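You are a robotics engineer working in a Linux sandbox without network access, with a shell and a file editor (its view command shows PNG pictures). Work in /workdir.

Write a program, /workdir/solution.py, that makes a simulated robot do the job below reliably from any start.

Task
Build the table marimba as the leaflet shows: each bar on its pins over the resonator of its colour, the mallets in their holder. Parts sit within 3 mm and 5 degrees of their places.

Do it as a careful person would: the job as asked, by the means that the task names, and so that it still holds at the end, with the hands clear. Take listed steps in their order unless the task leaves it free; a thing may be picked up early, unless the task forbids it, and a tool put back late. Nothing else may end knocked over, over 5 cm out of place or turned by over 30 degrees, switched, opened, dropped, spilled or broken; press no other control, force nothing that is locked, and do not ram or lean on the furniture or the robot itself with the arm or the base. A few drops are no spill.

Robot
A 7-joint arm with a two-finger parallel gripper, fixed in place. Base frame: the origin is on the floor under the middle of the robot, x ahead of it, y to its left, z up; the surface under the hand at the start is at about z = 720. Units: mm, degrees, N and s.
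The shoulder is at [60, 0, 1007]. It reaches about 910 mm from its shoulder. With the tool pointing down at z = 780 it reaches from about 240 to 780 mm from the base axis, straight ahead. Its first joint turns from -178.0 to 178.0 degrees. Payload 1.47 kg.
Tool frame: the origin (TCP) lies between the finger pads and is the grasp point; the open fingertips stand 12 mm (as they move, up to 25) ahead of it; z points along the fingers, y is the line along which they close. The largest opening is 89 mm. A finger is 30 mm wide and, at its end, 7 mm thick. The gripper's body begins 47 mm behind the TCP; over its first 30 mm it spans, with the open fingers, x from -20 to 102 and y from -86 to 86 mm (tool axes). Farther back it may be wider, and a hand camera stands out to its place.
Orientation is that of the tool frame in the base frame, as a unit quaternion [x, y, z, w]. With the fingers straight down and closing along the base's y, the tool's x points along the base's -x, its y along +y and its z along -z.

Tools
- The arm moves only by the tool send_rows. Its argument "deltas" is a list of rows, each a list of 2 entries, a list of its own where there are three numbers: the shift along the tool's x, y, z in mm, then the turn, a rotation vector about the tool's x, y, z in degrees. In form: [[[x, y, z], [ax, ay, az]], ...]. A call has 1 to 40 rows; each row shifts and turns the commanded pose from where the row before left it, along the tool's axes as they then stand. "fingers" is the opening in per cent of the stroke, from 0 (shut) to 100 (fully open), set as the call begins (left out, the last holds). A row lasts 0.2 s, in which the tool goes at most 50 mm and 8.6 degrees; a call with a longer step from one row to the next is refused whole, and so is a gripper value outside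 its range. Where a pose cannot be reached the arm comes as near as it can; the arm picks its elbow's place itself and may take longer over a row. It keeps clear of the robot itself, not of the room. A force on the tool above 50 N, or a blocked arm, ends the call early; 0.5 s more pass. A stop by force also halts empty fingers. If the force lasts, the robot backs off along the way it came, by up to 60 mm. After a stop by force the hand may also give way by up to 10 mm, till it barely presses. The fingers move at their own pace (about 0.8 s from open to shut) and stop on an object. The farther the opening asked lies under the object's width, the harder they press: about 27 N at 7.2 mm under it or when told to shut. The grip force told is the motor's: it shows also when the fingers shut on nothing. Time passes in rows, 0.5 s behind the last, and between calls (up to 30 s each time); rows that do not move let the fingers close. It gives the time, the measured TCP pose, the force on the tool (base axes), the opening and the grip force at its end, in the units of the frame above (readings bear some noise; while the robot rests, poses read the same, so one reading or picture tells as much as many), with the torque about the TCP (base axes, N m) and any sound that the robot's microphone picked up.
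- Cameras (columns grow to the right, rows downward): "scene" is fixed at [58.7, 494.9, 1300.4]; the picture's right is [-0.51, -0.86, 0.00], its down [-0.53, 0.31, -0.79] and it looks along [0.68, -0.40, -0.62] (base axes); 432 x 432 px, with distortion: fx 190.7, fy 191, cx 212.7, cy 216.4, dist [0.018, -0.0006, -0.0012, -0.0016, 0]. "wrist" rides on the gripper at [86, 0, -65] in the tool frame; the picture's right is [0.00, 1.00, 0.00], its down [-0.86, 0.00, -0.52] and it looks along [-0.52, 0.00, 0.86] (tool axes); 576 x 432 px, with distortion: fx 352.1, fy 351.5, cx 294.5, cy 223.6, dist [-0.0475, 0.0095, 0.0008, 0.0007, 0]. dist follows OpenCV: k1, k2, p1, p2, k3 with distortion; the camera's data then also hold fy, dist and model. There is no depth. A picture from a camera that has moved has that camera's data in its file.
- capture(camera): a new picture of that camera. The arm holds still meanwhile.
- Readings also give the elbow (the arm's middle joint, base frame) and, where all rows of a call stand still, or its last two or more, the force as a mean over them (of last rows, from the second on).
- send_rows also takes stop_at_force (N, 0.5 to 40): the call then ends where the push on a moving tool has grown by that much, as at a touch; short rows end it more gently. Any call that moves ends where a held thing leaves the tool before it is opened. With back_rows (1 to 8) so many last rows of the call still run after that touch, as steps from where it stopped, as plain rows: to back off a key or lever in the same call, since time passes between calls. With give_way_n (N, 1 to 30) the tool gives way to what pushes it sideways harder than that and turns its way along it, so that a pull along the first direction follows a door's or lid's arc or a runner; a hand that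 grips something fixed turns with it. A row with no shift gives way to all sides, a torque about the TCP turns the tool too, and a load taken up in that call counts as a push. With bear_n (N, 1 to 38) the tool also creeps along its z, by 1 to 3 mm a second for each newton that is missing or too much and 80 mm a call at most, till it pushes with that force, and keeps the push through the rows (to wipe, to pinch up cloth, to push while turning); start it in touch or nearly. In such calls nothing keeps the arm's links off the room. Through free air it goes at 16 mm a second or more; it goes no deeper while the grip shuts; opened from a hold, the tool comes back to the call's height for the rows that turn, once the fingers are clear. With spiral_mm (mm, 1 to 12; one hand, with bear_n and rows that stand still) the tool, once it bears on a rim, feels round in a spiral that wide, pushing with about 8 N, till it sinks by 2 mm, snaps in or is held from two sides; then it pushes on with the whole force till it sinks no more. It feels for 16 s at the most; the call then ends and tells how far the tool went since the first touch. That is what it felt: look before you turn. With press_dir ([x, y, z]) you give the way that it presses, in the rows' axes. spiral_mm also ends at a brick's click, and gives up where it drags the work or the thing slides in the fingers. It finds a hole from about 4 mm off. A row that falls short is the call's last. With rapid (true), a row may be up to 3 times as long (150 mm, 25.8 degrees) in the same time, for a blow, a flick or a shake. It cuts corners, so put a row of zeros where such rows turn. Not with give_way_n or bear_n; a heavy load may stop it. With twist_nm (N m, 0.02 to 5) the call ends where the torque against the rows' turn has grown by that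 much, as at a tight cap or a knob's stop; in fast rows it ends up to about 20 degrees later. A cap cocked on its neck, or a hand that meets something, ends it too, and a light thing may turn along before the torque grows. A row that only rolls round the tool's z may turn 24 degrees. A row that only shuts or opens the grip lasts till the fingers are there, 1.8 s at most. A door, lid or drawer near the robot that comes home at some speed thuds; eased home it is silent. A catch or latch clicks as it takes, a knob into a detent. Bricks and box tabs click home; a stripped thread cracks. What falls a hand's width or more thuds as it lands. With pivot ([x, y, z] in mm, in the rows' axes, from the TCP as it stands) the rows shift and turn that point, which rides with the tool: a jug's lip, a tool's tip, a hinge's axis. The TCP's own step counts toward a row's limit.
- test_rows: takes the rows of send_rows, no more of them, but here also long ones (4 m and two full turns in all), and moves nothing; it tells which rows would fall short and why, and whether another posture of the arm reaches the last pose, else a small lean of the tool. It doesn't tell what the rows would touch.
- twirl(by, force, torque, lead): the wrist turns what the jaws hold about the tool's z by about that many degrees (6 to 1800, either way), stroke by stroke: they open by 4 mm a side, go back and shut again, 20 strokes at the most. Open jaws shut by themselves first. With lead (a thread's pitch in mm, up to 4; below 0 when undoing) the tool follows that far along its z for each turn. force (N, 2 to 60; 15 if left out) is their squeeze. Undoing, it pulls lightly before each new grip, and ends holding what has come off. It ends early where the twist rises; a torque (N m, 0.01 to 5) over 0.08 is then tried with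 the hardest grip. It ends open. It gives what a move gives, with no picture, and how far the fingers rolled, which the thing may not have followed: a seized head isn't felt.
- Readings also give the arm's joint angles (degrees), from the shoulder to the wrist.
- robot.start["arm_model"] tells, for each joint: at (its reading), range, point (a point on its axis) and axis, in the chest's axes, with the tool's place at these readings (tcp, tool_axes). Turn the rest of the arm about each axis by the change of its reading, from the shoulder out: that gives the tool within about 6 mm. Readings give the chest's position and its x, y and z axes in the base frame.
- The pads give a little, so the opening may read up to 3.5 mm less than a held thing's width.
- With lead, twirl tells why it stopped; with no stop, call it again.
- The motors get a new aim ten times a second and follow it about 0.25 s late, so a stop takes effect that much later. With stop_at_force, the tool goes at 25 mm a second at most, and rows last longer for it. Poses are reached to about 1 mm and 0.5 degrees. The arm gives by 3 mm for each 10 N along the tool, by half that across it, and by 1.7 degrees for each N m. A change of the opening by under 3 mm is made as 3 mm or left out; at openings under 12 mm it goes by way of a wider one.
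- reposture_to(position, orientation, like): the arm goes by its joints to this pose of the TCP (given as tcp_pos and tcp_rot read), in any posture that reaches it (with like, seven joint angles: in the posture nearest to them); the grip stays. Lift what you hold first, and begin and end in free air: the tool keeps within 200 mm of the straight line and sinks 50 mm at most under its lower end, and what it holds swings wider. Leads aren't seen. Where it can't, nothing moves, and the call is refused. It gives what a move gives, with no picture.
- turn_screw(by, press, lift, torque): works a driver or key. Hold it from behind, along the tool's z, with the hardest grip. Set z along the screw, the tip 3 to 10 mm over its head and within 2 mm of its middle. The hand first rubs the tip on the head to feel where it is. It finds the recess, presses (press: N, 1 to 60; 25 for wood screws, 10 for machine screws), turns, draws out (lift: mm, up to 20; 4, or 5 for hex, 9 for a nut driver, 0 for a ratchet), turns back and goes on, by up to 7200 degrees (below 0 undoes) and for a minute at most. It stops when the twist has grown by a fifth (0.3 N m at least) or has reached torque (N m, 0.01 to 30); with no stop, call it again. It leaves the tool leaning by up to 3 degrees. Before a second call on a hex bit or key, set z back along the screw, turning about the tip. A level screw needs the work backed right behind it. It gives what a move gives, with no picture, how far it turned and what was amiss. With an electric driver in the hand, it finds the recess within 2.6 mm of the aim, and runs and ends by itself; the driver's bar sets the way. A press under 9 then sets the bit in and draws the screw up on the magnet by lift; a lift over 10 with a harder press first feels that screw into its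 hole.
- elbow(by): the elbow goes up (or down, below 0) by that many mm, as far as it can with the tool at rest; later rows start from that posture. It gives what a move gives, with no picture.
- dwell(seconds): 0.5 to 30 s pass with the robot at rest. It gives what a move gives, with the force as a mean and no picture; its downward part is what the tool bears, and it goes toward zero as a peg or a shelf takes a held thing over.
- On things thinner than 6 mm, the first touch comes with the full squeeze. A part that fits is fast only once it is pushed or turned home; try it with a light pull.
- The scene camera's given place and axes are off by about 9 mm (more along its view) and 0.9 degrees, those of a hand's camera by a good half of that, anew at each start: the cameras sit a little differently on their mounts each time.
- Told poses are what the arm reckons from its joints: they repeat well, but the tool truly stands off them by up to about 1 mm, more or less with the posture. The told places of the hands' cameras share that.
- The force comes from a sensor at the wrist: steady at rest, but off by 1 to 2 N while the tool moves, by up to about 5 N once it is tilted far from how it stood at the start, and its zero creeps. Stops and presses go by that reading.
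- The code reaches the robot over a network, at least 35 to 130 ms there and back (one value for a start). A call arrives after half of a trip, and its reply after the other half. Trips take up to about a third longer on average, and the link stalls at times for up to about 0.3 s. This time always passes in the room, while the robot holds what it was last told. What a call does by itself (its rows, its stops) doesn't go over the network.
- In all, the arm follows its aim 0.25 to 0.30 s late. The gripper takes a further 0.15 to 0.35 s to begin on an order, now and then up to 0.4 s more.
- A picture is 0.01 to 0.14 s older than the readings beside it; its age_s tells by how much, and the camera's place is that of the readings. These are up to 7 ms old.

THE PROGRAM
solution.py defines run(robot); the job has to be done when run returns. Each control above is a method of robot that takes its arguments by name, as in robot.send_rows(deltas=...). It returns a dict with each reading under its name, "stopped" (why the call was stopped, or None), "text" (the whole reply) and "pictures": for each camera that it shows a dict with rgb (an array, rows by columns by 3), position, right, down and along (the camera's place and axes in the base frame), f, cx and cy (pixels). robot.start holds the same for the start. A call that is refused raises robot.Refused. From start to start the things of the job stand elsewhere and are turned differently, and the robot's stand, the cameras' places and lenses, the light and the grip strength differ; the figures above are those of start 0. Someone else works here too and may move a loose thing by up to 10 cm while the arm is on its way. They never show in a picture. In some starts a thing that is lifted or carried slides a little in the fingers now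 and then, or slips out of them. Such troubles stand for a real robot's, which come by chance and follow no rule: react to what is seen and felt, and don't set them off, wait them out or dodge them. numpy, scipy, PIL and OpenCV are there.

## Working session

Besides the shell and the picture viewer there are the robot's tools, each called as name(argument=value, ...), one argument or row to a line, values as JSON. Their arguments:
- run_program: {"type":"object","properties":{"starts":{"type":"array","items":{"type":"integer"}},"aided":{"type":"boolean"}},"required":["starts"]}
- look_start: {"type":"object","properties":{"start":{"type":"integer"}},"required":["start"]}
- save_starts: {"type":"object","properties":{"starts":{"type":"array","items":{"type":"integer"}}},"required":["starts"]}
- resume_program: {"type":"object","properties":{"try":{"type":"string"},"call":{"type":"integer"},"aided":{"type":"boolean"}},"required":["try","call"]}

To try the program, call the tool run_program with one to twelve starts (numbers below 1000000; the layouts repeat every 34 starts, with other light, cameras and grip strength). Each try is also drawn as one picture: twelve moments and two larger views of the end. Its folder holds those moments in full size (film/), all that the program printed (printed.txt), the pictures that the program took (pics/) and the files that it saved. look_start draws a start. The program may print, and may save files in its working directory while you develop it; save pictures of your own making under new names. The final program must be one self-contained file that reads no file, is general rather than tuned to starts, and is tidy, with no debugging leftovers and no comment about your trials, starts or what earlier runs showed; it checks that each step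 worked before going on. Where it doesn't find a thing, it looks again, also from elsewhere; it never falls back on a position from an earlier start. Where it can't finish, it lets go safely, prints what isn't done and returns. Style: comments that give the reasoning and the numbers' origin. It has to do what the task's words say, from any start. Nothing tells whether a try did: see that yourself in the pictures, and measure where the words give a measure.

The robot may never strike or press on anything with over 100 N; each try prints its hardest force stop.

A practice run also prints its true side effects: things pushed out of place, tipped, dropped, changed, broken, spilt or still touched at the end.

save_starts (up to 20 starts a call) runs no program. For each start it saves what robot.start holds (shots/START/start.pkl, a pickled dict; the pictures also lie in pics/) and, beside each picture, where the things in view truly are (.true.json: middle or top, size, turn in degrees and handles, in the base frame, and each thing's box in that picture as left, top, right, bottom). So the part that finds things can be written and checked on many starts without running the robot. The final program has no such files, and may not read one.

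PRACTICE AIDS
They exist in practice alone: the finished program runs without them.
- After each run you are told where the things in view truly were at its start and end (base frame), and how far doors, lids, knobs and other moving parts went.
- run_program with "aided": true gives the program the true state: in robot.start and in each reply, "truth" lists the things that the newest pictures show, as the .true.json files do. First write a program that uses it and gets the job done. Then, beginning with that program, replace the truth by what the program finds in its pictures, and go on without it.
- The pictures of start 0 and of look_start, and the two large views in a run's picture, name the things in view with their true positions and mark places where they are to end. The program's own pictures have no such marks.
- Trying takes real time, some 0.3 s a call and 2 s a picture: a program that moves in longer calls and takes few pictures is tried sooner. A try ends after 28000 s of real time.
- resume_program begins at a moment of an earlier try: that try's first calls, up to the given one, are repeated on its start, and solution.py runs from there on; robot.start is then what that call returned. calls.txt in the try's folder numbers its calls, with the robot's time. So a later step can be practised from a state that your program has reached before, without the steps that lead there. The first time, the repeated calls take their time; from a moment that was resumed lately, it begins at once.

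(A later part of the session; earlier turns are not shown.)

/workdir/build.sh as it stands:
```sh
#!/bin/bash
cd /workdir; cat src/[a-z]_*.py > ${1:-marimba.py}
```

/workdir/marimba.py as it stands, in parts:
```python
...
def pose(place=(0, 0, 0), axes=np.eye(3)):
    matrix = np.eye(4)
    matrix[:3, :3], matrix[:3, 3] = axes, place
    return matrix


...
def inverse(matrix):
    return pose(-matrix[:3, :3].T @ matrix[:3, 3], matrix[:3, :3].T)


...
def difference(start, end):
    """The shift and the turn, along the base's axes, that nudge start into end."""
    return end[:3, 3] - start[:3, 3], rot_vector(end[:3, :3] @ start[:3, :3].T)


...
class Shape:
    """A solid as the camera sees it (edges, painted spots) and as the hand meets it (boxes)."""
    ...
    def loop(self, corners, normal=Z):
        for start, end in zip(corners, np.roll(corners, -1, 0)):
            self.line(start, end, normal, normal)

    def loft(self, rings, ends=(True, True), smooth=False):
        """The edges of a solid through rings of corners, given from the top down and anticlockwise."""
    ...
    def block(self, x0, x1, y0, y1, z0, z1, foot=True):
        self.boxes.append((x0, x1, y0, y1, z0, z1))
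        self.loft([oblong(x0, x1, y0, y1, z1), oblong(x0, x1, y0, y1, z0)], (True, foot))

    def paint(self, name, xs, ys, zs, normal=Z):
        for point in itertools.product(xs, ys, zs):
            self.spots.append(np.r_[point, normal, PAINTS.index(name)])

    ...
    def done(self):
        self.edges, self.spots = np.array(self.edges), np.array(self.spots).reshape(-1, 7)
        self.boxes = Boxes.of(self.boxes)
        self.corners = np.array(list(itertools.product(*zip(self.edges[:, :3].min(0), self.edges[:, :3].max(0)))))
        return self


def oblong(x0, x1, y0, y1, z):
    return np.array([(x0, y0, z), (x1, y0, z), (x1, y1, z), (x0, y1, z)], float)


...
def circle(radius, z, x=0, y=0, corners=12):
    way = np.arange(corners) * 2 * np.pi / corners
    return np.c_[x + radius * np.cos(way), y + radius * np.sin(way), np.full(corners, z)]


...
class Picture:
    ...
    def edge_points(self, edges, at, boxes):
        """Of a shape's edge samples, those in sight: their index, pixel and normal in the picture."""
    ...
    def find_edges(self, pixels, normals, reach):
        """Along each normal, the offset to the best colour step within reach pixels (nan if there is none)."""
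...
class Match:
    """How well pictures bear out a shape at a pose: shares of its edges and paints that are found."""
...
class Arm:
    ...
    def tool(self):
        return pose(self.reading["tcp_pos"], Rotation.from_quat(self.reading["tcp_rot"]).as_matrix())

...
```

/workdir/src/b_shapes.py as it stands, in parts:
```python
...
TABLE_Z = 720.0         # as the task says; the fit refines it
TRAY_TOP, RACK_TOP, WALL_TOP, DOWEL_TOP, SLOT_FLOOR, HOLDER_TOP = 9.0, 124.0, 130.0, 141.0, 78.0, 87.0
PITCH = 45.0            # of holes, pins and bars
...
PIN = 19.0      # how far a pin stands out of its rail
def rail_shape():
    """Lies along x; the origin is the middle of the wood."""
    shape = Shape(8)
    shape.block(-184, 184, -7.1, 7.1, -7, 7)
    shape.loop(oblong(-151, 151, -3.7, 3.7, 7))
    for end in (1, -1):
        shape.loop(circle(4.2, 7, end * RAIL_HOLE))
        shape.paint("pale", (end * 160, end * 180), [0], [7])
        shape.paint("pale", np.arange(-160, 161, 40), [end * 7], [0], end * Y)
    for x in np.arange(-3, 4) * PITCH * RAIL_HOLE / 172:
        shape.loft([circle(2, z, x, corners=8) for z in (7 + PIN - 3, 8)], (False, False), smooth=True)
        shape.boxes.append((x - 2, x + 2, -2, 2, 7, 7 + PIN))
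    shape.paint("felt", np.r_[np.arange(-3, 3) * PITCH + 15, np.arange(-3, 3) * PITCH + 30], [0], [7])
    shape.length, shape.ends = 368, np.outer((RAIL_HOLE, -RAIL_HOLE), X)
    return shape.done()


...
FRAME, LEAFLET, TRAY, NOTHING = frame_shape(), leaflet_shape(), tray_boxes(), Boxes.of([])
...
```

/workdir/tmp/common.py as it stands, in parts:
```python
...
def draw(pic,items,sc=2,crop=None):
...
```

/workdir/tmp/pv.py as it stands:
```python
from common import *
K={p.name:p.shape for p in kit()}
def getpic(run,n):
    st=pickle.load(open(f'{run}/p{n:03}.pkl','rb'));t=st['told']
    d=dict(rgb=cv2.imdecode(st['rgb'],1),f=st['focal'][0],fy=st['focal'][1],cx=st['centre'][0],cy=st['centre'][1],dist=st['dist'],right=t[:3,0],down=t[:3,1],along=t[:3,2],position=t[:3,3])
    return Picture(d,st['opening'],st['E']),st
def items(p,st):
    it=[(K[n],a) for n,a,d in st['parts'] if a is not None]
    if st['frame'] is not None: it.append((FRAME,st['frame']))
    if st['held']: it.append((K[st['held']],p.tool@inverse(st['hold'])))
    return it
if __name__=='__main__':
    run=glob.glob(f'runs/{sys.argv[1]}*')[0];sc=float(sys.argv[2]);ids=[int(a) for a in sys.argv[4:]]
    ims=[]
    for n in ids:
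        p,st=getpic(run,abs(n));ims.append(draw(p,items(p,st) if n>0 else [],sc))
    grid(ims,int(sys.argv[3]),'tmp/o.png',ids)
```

View /workdir/tmp/o.png

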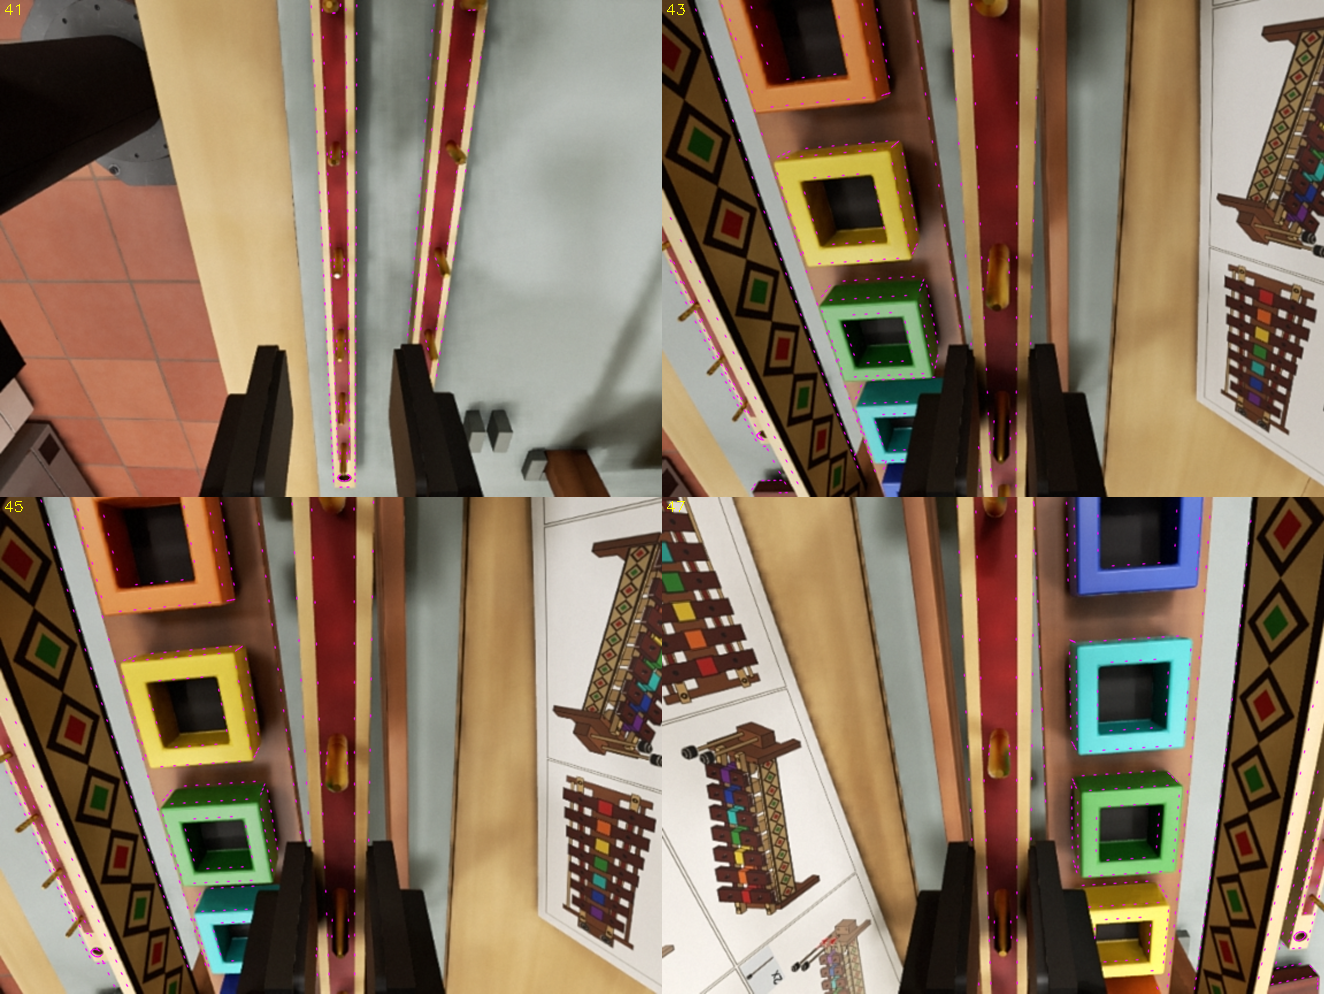

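resume_program(
  try="010_start20",
  call=123,
)

```text
start 20: the program ran to its end; ended at 245 s after 3 calls; force stops 0; side effects: marimba teal pipe is still touched; picture: runs/011_start20/film.png
truly, at the start (base frame, mm): red resonator middle [640.0, 310.0, 781.0], turned -90.0 degrees; red marimba bar middle [493.0, -300.0, 742.0], turned -90.0 degrees; orange resonator middle [640.0, -245.0, 777.0], turned -90.0 degrees; orange marimba bar middle [516.0, 245.0, 742.0], turned -80.0 degrees; yellow resonator middle [698.0, 438.0, 773.0], turned -164.0 degrees; yellow marimba bar middle [509.0, 327.0, 742.0], turned -84.0 degrees; green resonator middle [677.0, -365.0, 769.0], turned 1.0 degrees; green marimba bar middle [493.0, -245.0, 742.0], turned -90.0 degrees; teal resonator middle [700.0, 288.0, 765.0], turned 177.0 degrees; teal marimba bar middle [478.0, 472.0, 736.0], turned 155.0 degrees; blue resonator middle [693.0, -286.0, 761.0], turned 133.0 degrees; blue marimba bar middle [527.0, -348.0, 742.0], turned 89.0 degrees; purple resonator middle [640.0, 365.0, 757.0], turned -90.0 degrees; purple marimba bar middle [378.0, 331.0, 726.0], turned -179.0 degrees; inlaid front panel middle [501.0, 10.0, 753.0], turned -90.0 degrees; pin rail middle [457.0, 10.0, 745.0], turned -90.0 degrees
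truly, at the end (base frame, mm): red resonator middle [624.0, 149.0, 806.0], turned 0.0 degrees; red marimba bar middle [493.0, -300.0, 742.0], turned -90.0 degrees; orange resonator middle [624.0, 104.0, 810.0], turned 0.0 degrees; orange marimba bar middle [516.0, 245.0, 742.0], turned -80.0 degrees; yellow resonator middle [625.0, 60.0, 814.0], turned -90.0 degrees; yellow marimba bar middle [509.0, 327.0, 742.0], turned -84.0 degrees; green resonator middle [624.0, 14.0, 818.0], turned 180.0 degrees; green marimba bar middle [493.0, -245.0, 742.0], turned -90.0 degrees; teal resonator middle [624.0, -31.0, 822.0], turned 90.0 degrees; teal marimba bar middle [479.0, 472.0, 736.0], turned 155.0 degrees; blue resonator middle [693.0, -286.0, 761.0], turned 133.0 degrees; blue marimba bar middle [527.0, -348.0, 742.0], turned 89.0 degrees; purple resonator middle [640.0, 365.0, 757.0], turned -90.0 degrees; purple marimba bar middle [378.0, 331.0, 726.0], turned -179.0 degrees; inlaid front panel middle [501.0, 10.0, 753.0], turned -90.0 degrees; pin rail middle [457.0, 10.0, 745.0], turned -90.0 degrees
229.8 [624.9, -31.5, 918.2] [-0.696, 0.718, 0.002, 0.003] [-1.8, -0.9, 1.2] [-0.1, 0.11, 0.03] 32.0 stopped in row 8: the force on the tool changed by as much as was asked; the commanded pose now lies on the row's line, as far along as the tool got
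232.4 [623.7, -31.7, 904.5] [-0.697, 0.717, -0.001, 0.005] [2.0, -1.8, 1.1] [-0.09, -0.08, 0.05] 32.0 
time_s: 232.4
tcp_pos: [623.7, -31.7, 904.5]
tcp_rot: [-0.697, 0.717, -0.001, 0.005]
force: [2.0, -1.8, 1.1]
mean force: [-1.16, -1.51, 3.16]
torque: [-0.09, -0.08, 0.05]
grip_width: 32.0
grasp_force: 25.8
joint angles: [-1.5, 20.9, -2.1, 100.3, 1.2, 58.3, 87.5]
elbow: [214.0, -5.9, 1261.9]
joints allow a turn about the tool's z of: [90.0, -300.0]
chest position: [0.0, 0.1, 1007.0]
chest axes: [[1.0, 0.0, 0.0], [0.0, 1.0, 0.0], [0.0, 0.0, 1.0]]
236.0 [624.1, -31.5, 874.6] [-0.696, 0.718, -0.001, 0.003] [-1.3, -0.7, 8.5] [-0.2, 0.13, 0.01] 32.0 
244.6 [622.6, -32.4, 875.2] [0.708, -0.706, 0.004, -0.013] [3.1, -0.9, 0.0] [0.0, -0.11, -0.04] 32.0 stopped in row 10: it sank and bears again, or is held from two sides; the commanded pose is now the measured one
time_s: 244.6
tcp_pos: [622.6, -32.4, 875.2]
tcp_rot: [0.708, -0.706, 0.004, -0.013]
force: [3.1, -0.9, 0.0]
mean force: [-0.49, -0.7, 7.99]
torque: [0.0, -0.11, -0.04]
grip_width: 32.0
grasp_force: 26.2
joint angles: [-1.8, 22.1, -2.0, 103.9, 2.0, 52.6, 85.0]
elbow: [219.1, -6.9, 1259.1]
joints allow a turn about the tool's z of: [100.0, -300.0]
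the tool went since the first touch: [-1.8, -0.9, 0.4]
chest position: [0.1, 0.1, 1007.0]
chest axes: [[1.0, 0.0, -0.0001], [0.0, 1.0, 0.0], [0.0001, 0.0, 1.0]]
stopped in row 10: it sank and bears again, or is held from two sides; the commanded pose
```

```bash
cd /workdir && export OMP_NUM_THREADS=1 OPENBLAS_NUM_THREADS=1 && cat > tmp/t14.py <<'E'
from pv import *
run=glob.glob('runs/010*')[0]
ims=[]
for n in (41,49):
    p,st=getpic(run,n)
    for nm,a,d in st['parts']:
        if nm=='rail': print(n,a[:3,3],a[:3,0],a[:3,2],d)
for n in (42,50):
    p,st=getpic(run,n);h=st['hold'];print(n,inverse(h)[:3,3],inverse(h)[:3,0])
    im=draw(p,[(K['rail'],p.tool@inverse(h))],3.2);ims.append(im[:1250,700:1220])
p,st=getpic(run,48);im=draw(p,items(p,st),3.2);ims.append(im[:1250,700:1220])
cv2.imwrite('tmp/o.png',np.hstack(ims))
E
python tmp/t14.py
```

```text
41 [415.52   9.76 738.24] [0.   1.   0.01] [ 0.03 -0.01  1.  ] False
41 [457.18   9.65 737.72] [-0.  1. -0.] [0.02 0.   1.  ] False
49 [665.02  14.59 857.48] [-0.06 -1.    0.  ] [ 0. -0.  1.] True
49 [457.37   9.59 737.64] [ 0.  1. -0.] [0. 0. 1.] False
42 [-0.   -0.   24.32] [ 1.  0. -0.]
50 [-0.    0.   21.82] [ 1.  0. -0.]
```

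View /workdir/tmp/o.png

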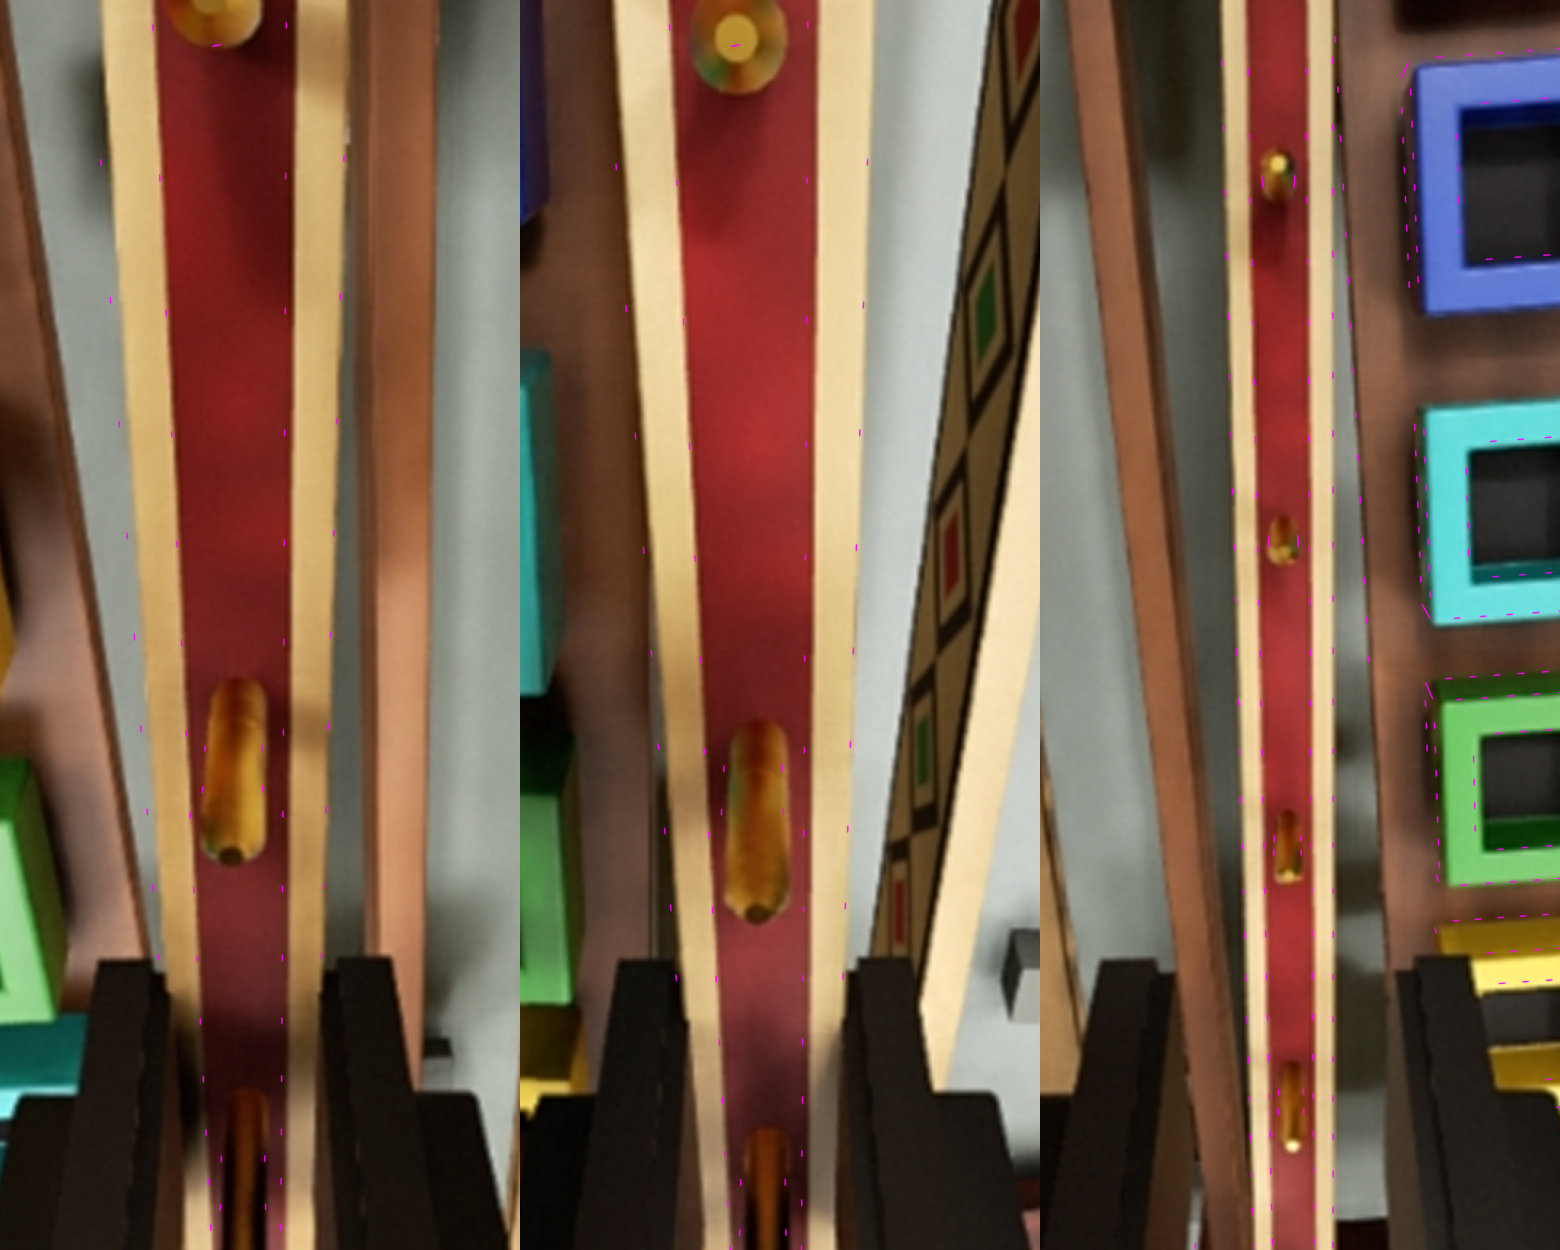

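```bash
cd /workdir && export OMP_NUM_THREADS=1 OPENBLAS_NUM_THREADS=1 && cat > tmp/t15.py <<'E'
from pv import *
from scipy.optimize import minimize
run=glob.glob('runs/010*')[0]
def rail(w=7.0,f=4.0,fz=7.2,r=2,sh=22,tip=0.8,top=26):
    shape = Shape(8)
    shape.block(-184, 184, -w, w, -7, 7)
    shape.loop(oblong(-151, 151, -f, f, fz))
    for end in (1, -1):
        shape.loop(circle(4.1, 7, end * RAIL_HOLE))
    for x in np.arange(-3, 4) * PITCH * RAIL_HOLE / 172:
        shape.loft([circle(a, z, x, corners=12) for a,z in ((tip,top),(r,sh),(r,fz))], (False, True), smooth=True)
        shape.boxes.append((x - 1.4, x + 1.4, -1.4, 1.4, 7, sh))
    shape.paint("felt", np.r_[np.arange(-3, 3) * PITCH + 15, np.arange(-3, 3) * PITCH + 30], [0], [7])
    return shape.done()
D=[]
for n in (42,50):
    p,st=getpic(run,n);D.append((p,p.tool@inverse(st['hold'])))
for n in (41,49):
    p,st=getpic(run,n);a=[a for nm,a,d in st['parts'] if nm=='rail' and not d][0]
    D.append((p,pose(a[:3,3],rot(90*Z))))
def ev(v,show=False):
    s=rail(*v);c=[]
    for p,a in D:
        b=fit(s,a,[p],NOTHING,(6,4,3,2,2),(3,3,3,.2,.2,1))
        i,px,n=p.edge_points(s.edges,b,s.boxes.at(b));o=np.nan_to_num(p.find_edges(px,n,2),nan=2)
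        c.append(np.minimum(o*o,1).mean())
        if show:
            b2=fit(s,a,[p],NOTHING,(12,9,7,5,4,3,2,2),(6,1,6,1,8,1),p.tool[:3,:3])
            print(len(o),round(c[-1],3),np.r_[difference(inverse(p.tool)@a,inverse(p.tool)@b)],np.r_[difference(inverse(p.tool)@a,inverse(p.tool)@b2)])
    return np.mean(c)
v=np.array([7,4,7.2,2,22,.8,26]);ev(v,True)
for it in range(2):
  for k,st in ((1,.1),(2,.2),(3,.1),(4,.5),(5,.15)):
    c=[ev(v+np.eye(7)[k]*st*j) for j in range(-3,4)];v[k]+=st*(np.argmin(c)-3);print(k,v[k],np.array(c)*100)
ev(v,True)
s=rail(*v);ims=[]
for p,a in D[:3]:
    b=fit(s,a,[p],NOTHING,(6,4,3,2,2),(3,3,3,.2,.2,1));ims.append(draw(p,[(s,b)],3.2)[:1000,780:1140])
cv2.imwrite('tmp/o.png',np.hstack(ims))
E
python tmp/t15.py
```

```text
102 0.183 [-0.2   0.34  0.93 -0.05 -0.23 -0.01] [-0.28  0.44  0.96 -0.84 -0.54 -0.03]
92 0.207 [-1.5   0.4  -0.19 -0.01 -0.1  -0.06] [-1.09  0.48 -0.72 -0.4  -0.97 -0.1 ]
222 0.146 [-0.21 -0.04  1.4   0.01  0.02  0.06] [-0.21 -0.02  1.39 -0.12  0.03  0.05]
223 0.113 [ 0.35 -0.75  1.52 -0.02 -0.01  0.02] [ 0.35 -0.71  1.57 -0.3  -0.02  0.02]
1 4.0 [34.29 24.66 18.02 16.24 21.95 32.1  39.95]
2 7.800000000000001 [19.99 18.37 17.34 16.24 15.36 15.17 15.  ]
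3 2.1 [20.42 20.37 16.87 15.   14.78 20.73 24.89]
4 20.5 [14.77 15.15 15.24 14.78 14.96 15.67 16.33]
5 1.25 [15.6  15.51 14.63 14.77 14.34 14.32 14.15]
1 4.0 [31.95 21.48 15.18 14.15 21.06 31.8  38.61]
2 7.800000000000001 [15.98 14.85 14.37 14.15 14.59 14.45 14.75]
3 2.1 [19.18 16.57 14.42 14.15 16.46 22.76 27.55]
4 19.0 [13.26 13.33 14.11 14.15 14.05 14.36 14.1 ]
5 1.7 [13.57 13.59 13.6  13.26 13.17 12.81 12.16]
93 0.128 [-0.1   0.34  1.3  -0.06 -0.18 -0.02] [-0.18  0.44  1.34 -0.74 -0.41 -0.03]
86 0.133 [-1.5   0.4   0.28 -0.01 -0.09 -0.06] [-1.22  0.45 -0.1  -0.17 -0.81 -0.09]
205 0.137 [-0.22 -0.04  1.8  -0.01 -0.05  0.06] [-0.18  0.09  1.78 -0.71 -0.05  0.04]
205 0.089 [ 0.39 -0.76  1.96 -0.01 -0.09  0.01] [ 0.35 -0.73  2.13 -0.27 -0.17  0.01]
```

View /workdir/tmp/o.png

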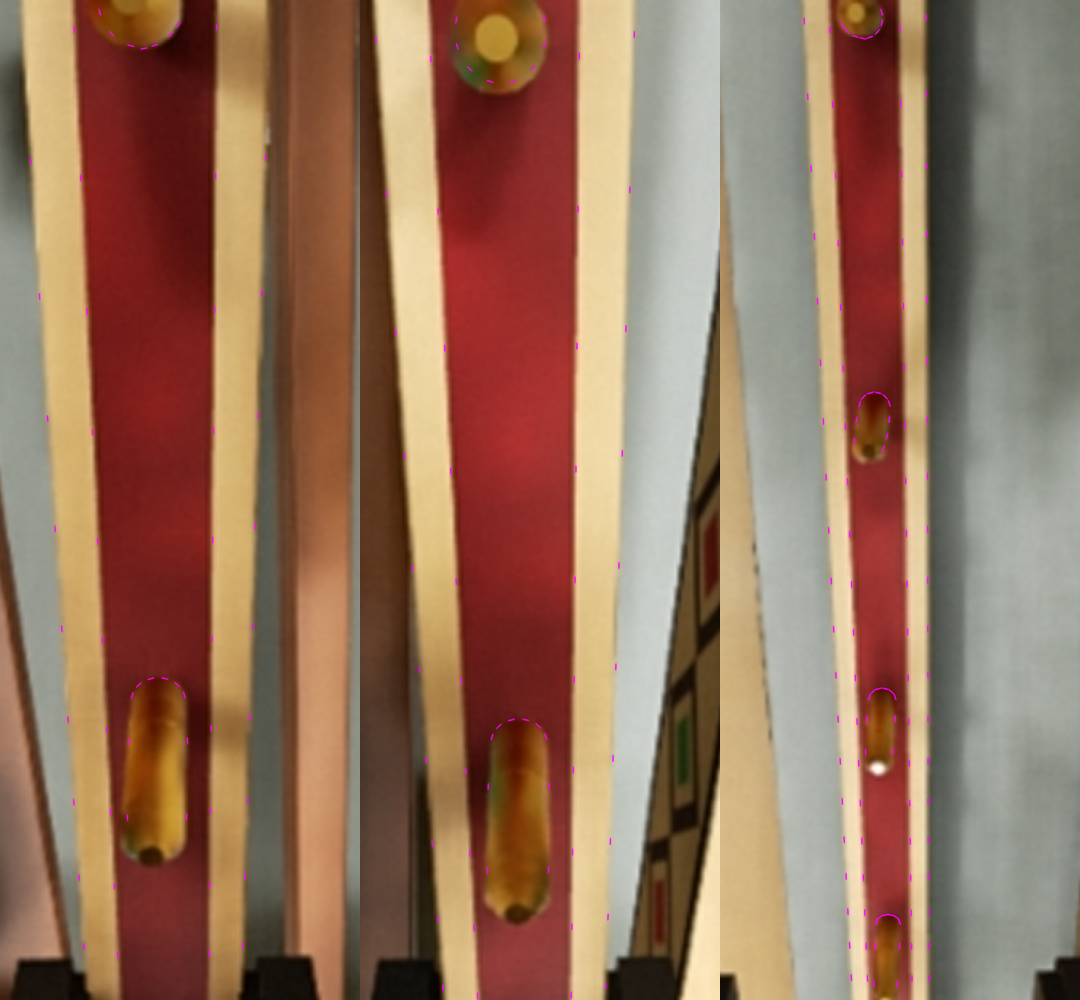

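```bash
cd /workdir && export OMP_NUM_THREADS=1 OPENBLAS_NUM_THREADS=1 && cat > tmp/ed.py <<'E'
def sub(f,a,b):
    f='/workdir/'+f; s=open(f).read(); assert s.count(a)==1,(f,a,s.count(a)); open(f,'w').write(s.replace(a,b))
def block(f,a,b,new):
    f='/workdir/'+f; s=open(f).read(); assert s.count(a)==1,(f,a,s.count(a)); i=s.index(a); j=s.index(b,i+1) if b else len(s); open(f,'w').write(s[:i]+new+s[j:])
E
python - <<'E'
import sys; sys.path.insert(0,'tmp')
from ed import *
b='src/b_shapes.py'
sub(b,'''    shape.block(-184, 184, -7.1, 7.1, -7, 7)
    shape.loop(oblong(-151, 151, -3.7, 3.7, 7))''','''    shape.block(-184, 184, -7, 7, -7, 7)
    shape.loop(oblong(-151, 151, -4, 4, 7.8))       # a strip of felt''')
sub(b,'''        shape.loft([circle(2, z, x, corners=8) for z in (7 + PIN - 3, 8)], (False, False), smooth=True)
        shape.boxes.append((x - 2, x + 2, -2, 2, 7, 7 + PIN))''','''        shape.loft([circle(2.05, z, x, corners=10) for z in (7 + PIN - 3, 7.8)], smooth=True)
        shape.boxes.append((x - 1.4, x + 1.4, -1.4, 1.4, 7, 7 + PIN - 3))''')
sub(b,"9.0, 124.0, 130.0, 141.0, 78.0, 87.0","9.0, 124.0, 130.0, 141.0, 76.0, 87.0")
E
./build.sh; cat > tmp/t16.py <<'E'
from pv import *
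run=glob.glob('runs/010*')[0]
s=K['rail'];ims=[]
for n in (42,43,44,45,46,47,50):
    p,st=getpic(run,n);a=p.tool@inverse(st['hold'])
    b=fit(s,a,[p],NOTHING,(12,9,7,5,4,3,2,2),(6,1,6,1,8,1),p.tool[:3,:3])
    m=Match(s,b,[p],NOTHING,1.5);print(n,b[:3,3],b[:3,0],(inverse(p.tool)@b)[:3,3],round(m.edges,2),m.count)
    if n in (42,45,50): ims.append(draw(p,[(s,b)],2.4)[:750,585:855])
cv2.imwrite('tmp/o.png',np.hstack(ims))
E
python tmp/t16.py
```

```text
42 [666.14  14.24 879.03] [ 0.05  1.   -0.01] [-0.21  0.46 25.72] 0.91 100
43 [666.    13.7  876.64] [0.06 0.99 0.08] [-0.19  0.45 25.66] 0.9 100
44 [665.34  13.67 877.54] [ 0.06  1.   -0.01] [-0.82  0.43 23.54] 0.89 91
45 [665.15  14.19 876.83] [0.06 1.   0.04] [-0.63  0.41 24.04] 0.86 91
46 [664.71  14.23 877.87] [ 0.06  1.   -0.02] [-1.32  0.37 22.54] 0.9 88
47 [665.6   15.37 877.52] [-0.05 -1.    0.06] [-1.12  0.47 23.38] 0.92 91
50 [585.08  15.95 883.16] [ 0.06 -1.   -0.04] [-1.21  0.46 19.8 ] 0.86 91
```

View /workdir/tmp/o.png

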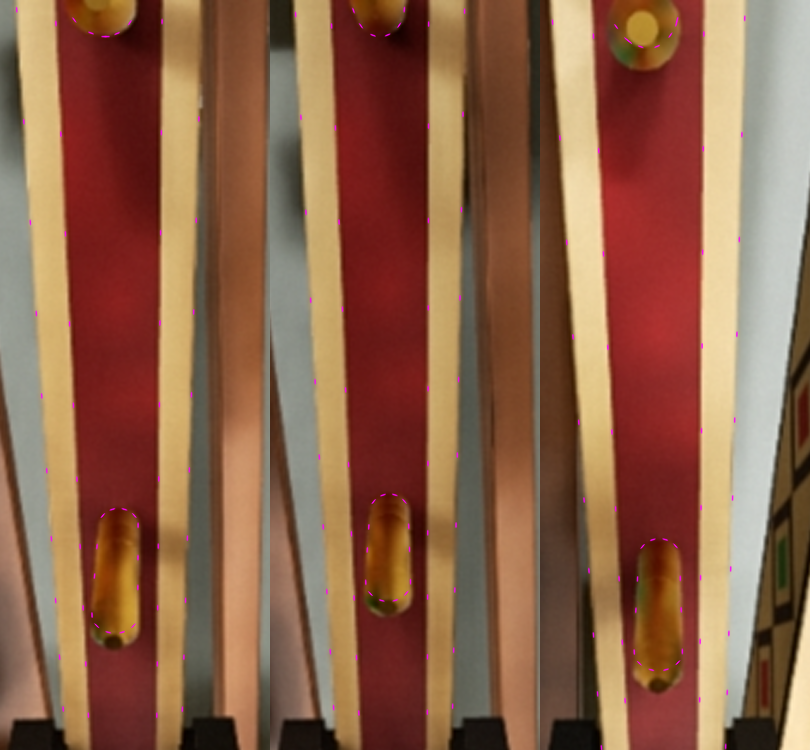

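```bash
cd /workdir && export OMP_NUM_THREADS=1 OPENBLAS_NUM_THREADS=1 && cat > tmp/t15.py <<'E'
from pv import *
run=glob.glob('runs/010*')[0]
def rail(fz=7.8,r=2.05,sh=24.5,tip=0.7,top=26):
    shape = Shape(8)
    shape.block(-184, 184, -7, 7, -7, 7)
    shape.loop(oblong(-151, 151, -4, 4, fz))
    for end in (1, -1):
        shape.loop(circle(4.1, 7, end * RAIL_HOLE))
    for x in np.arange(-3, 4) * PITCH * RAIL_HOLE / 172:
        shape.loft([circle(r, z, x, corners=10) for z in (sh,fz)], smooth=True)
        shape.boxes.append((x - 1.4, x + 1.4, -1.4, 1.4, 7, sh))
    shape.paint("felt", np.r_[np.arange(-3, 3) * PITCH + 15, np.arange(-3, 3) * PITCH + 30], [0], [7])
    return shape.done()
D=[]
for n in (42,44,50):
    p,st=getpic(run,n);D.append((p,p.tool@inverse(st['hold'])))
for sh in (23,24,24.5,25,25.5,26):
  for fz in (7.3,7.8):
    s=rail(sh=sh,fz=fz);o=[]
    for p,a in D:
        b=fit(s,a,[p],NOTHING,(12,9,7,5,4,3,2,2),(6,1,6,1,8,1),p.tool[:3,:3])
        i,px,n=p.edge_points(s.edges,b,s.boxes.at(b));e=np.nan_to_num(p.find_edges(px,n,2),nan=2)
        o+=[np.minimum(e*e,1).mean()*100,np.degrees(b[2,0]),(inverse(p.tool)@b)[0,3],(inverse(p.tool)@b)[2,3]]
    print(sh,fz,np.array(o))
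E
python tmp/t15.py
```

```text
23 7.3 [13.21 -0.53 -0.23 25.3  22.06  0.67 -0.62 24.8  22.81 -0.98 -1.66 21.12]
23 7.8 [14.56 -0.5  -0.21 25.72 28.69 -0.39 -0.82 23.54 32.3  -2.19 -1.21 19.8 ]
24 7.3 [12.8  -0.47 -0.21 25.24 12.8   0.26 -0.62 24.97 21.42 -0.81 -1.03 21.01]
24 7.8 [13.56 -0.56 -0.22 25.74 16.1   0.47 -0.64 25.29 21.77 -0.76 -1.14 21.27]
24.5 7.3 [ 9.53 -0.52 -0.22 25.26 10.76 -0.01 -0.63 24.94 18.45 -1.1  -1.02 21.13]
24.5 7.8 [12.18 -0.42 -0.18 25.69 11.95  0.29 -0.64 25.44 17.95 -0.76 -1.   21.48]
25 7.3 [ 8.65 -0.66 -0.27 25.4   9.78  0.21 -0.64 25.04 19.94 -1.09 -1.   21.51]
25 7.8 [ 7.61 -0.42 -0.18 25.71 10.86  0.23 -0.65 25.46 15.71 -1.02 -0.98 21.61]
25.5 7.3 [11.39 -0.88 -0.3  25.47 12.66 -0.03 -0.65 25.09 20.87 -0.92 -0.99 21.19]
25.5 7.8 [ 8.71 -0.64 -0.25 25.87 11.01  0.13 -0.66 25.5  23.7  -0.69 -1.17 22.08]
26 7.3 [17.89 -1.07 -0.33 25.67 43.53 -4.78 -0.28 19.75 22.38 -0.96 -0.97 21.52]
26 7.8 [12.43 -0.83 -0.28 25.93 48.03 -5.77 -0.24 18.4  19.45 -0.85 -0.94 21.65]
```

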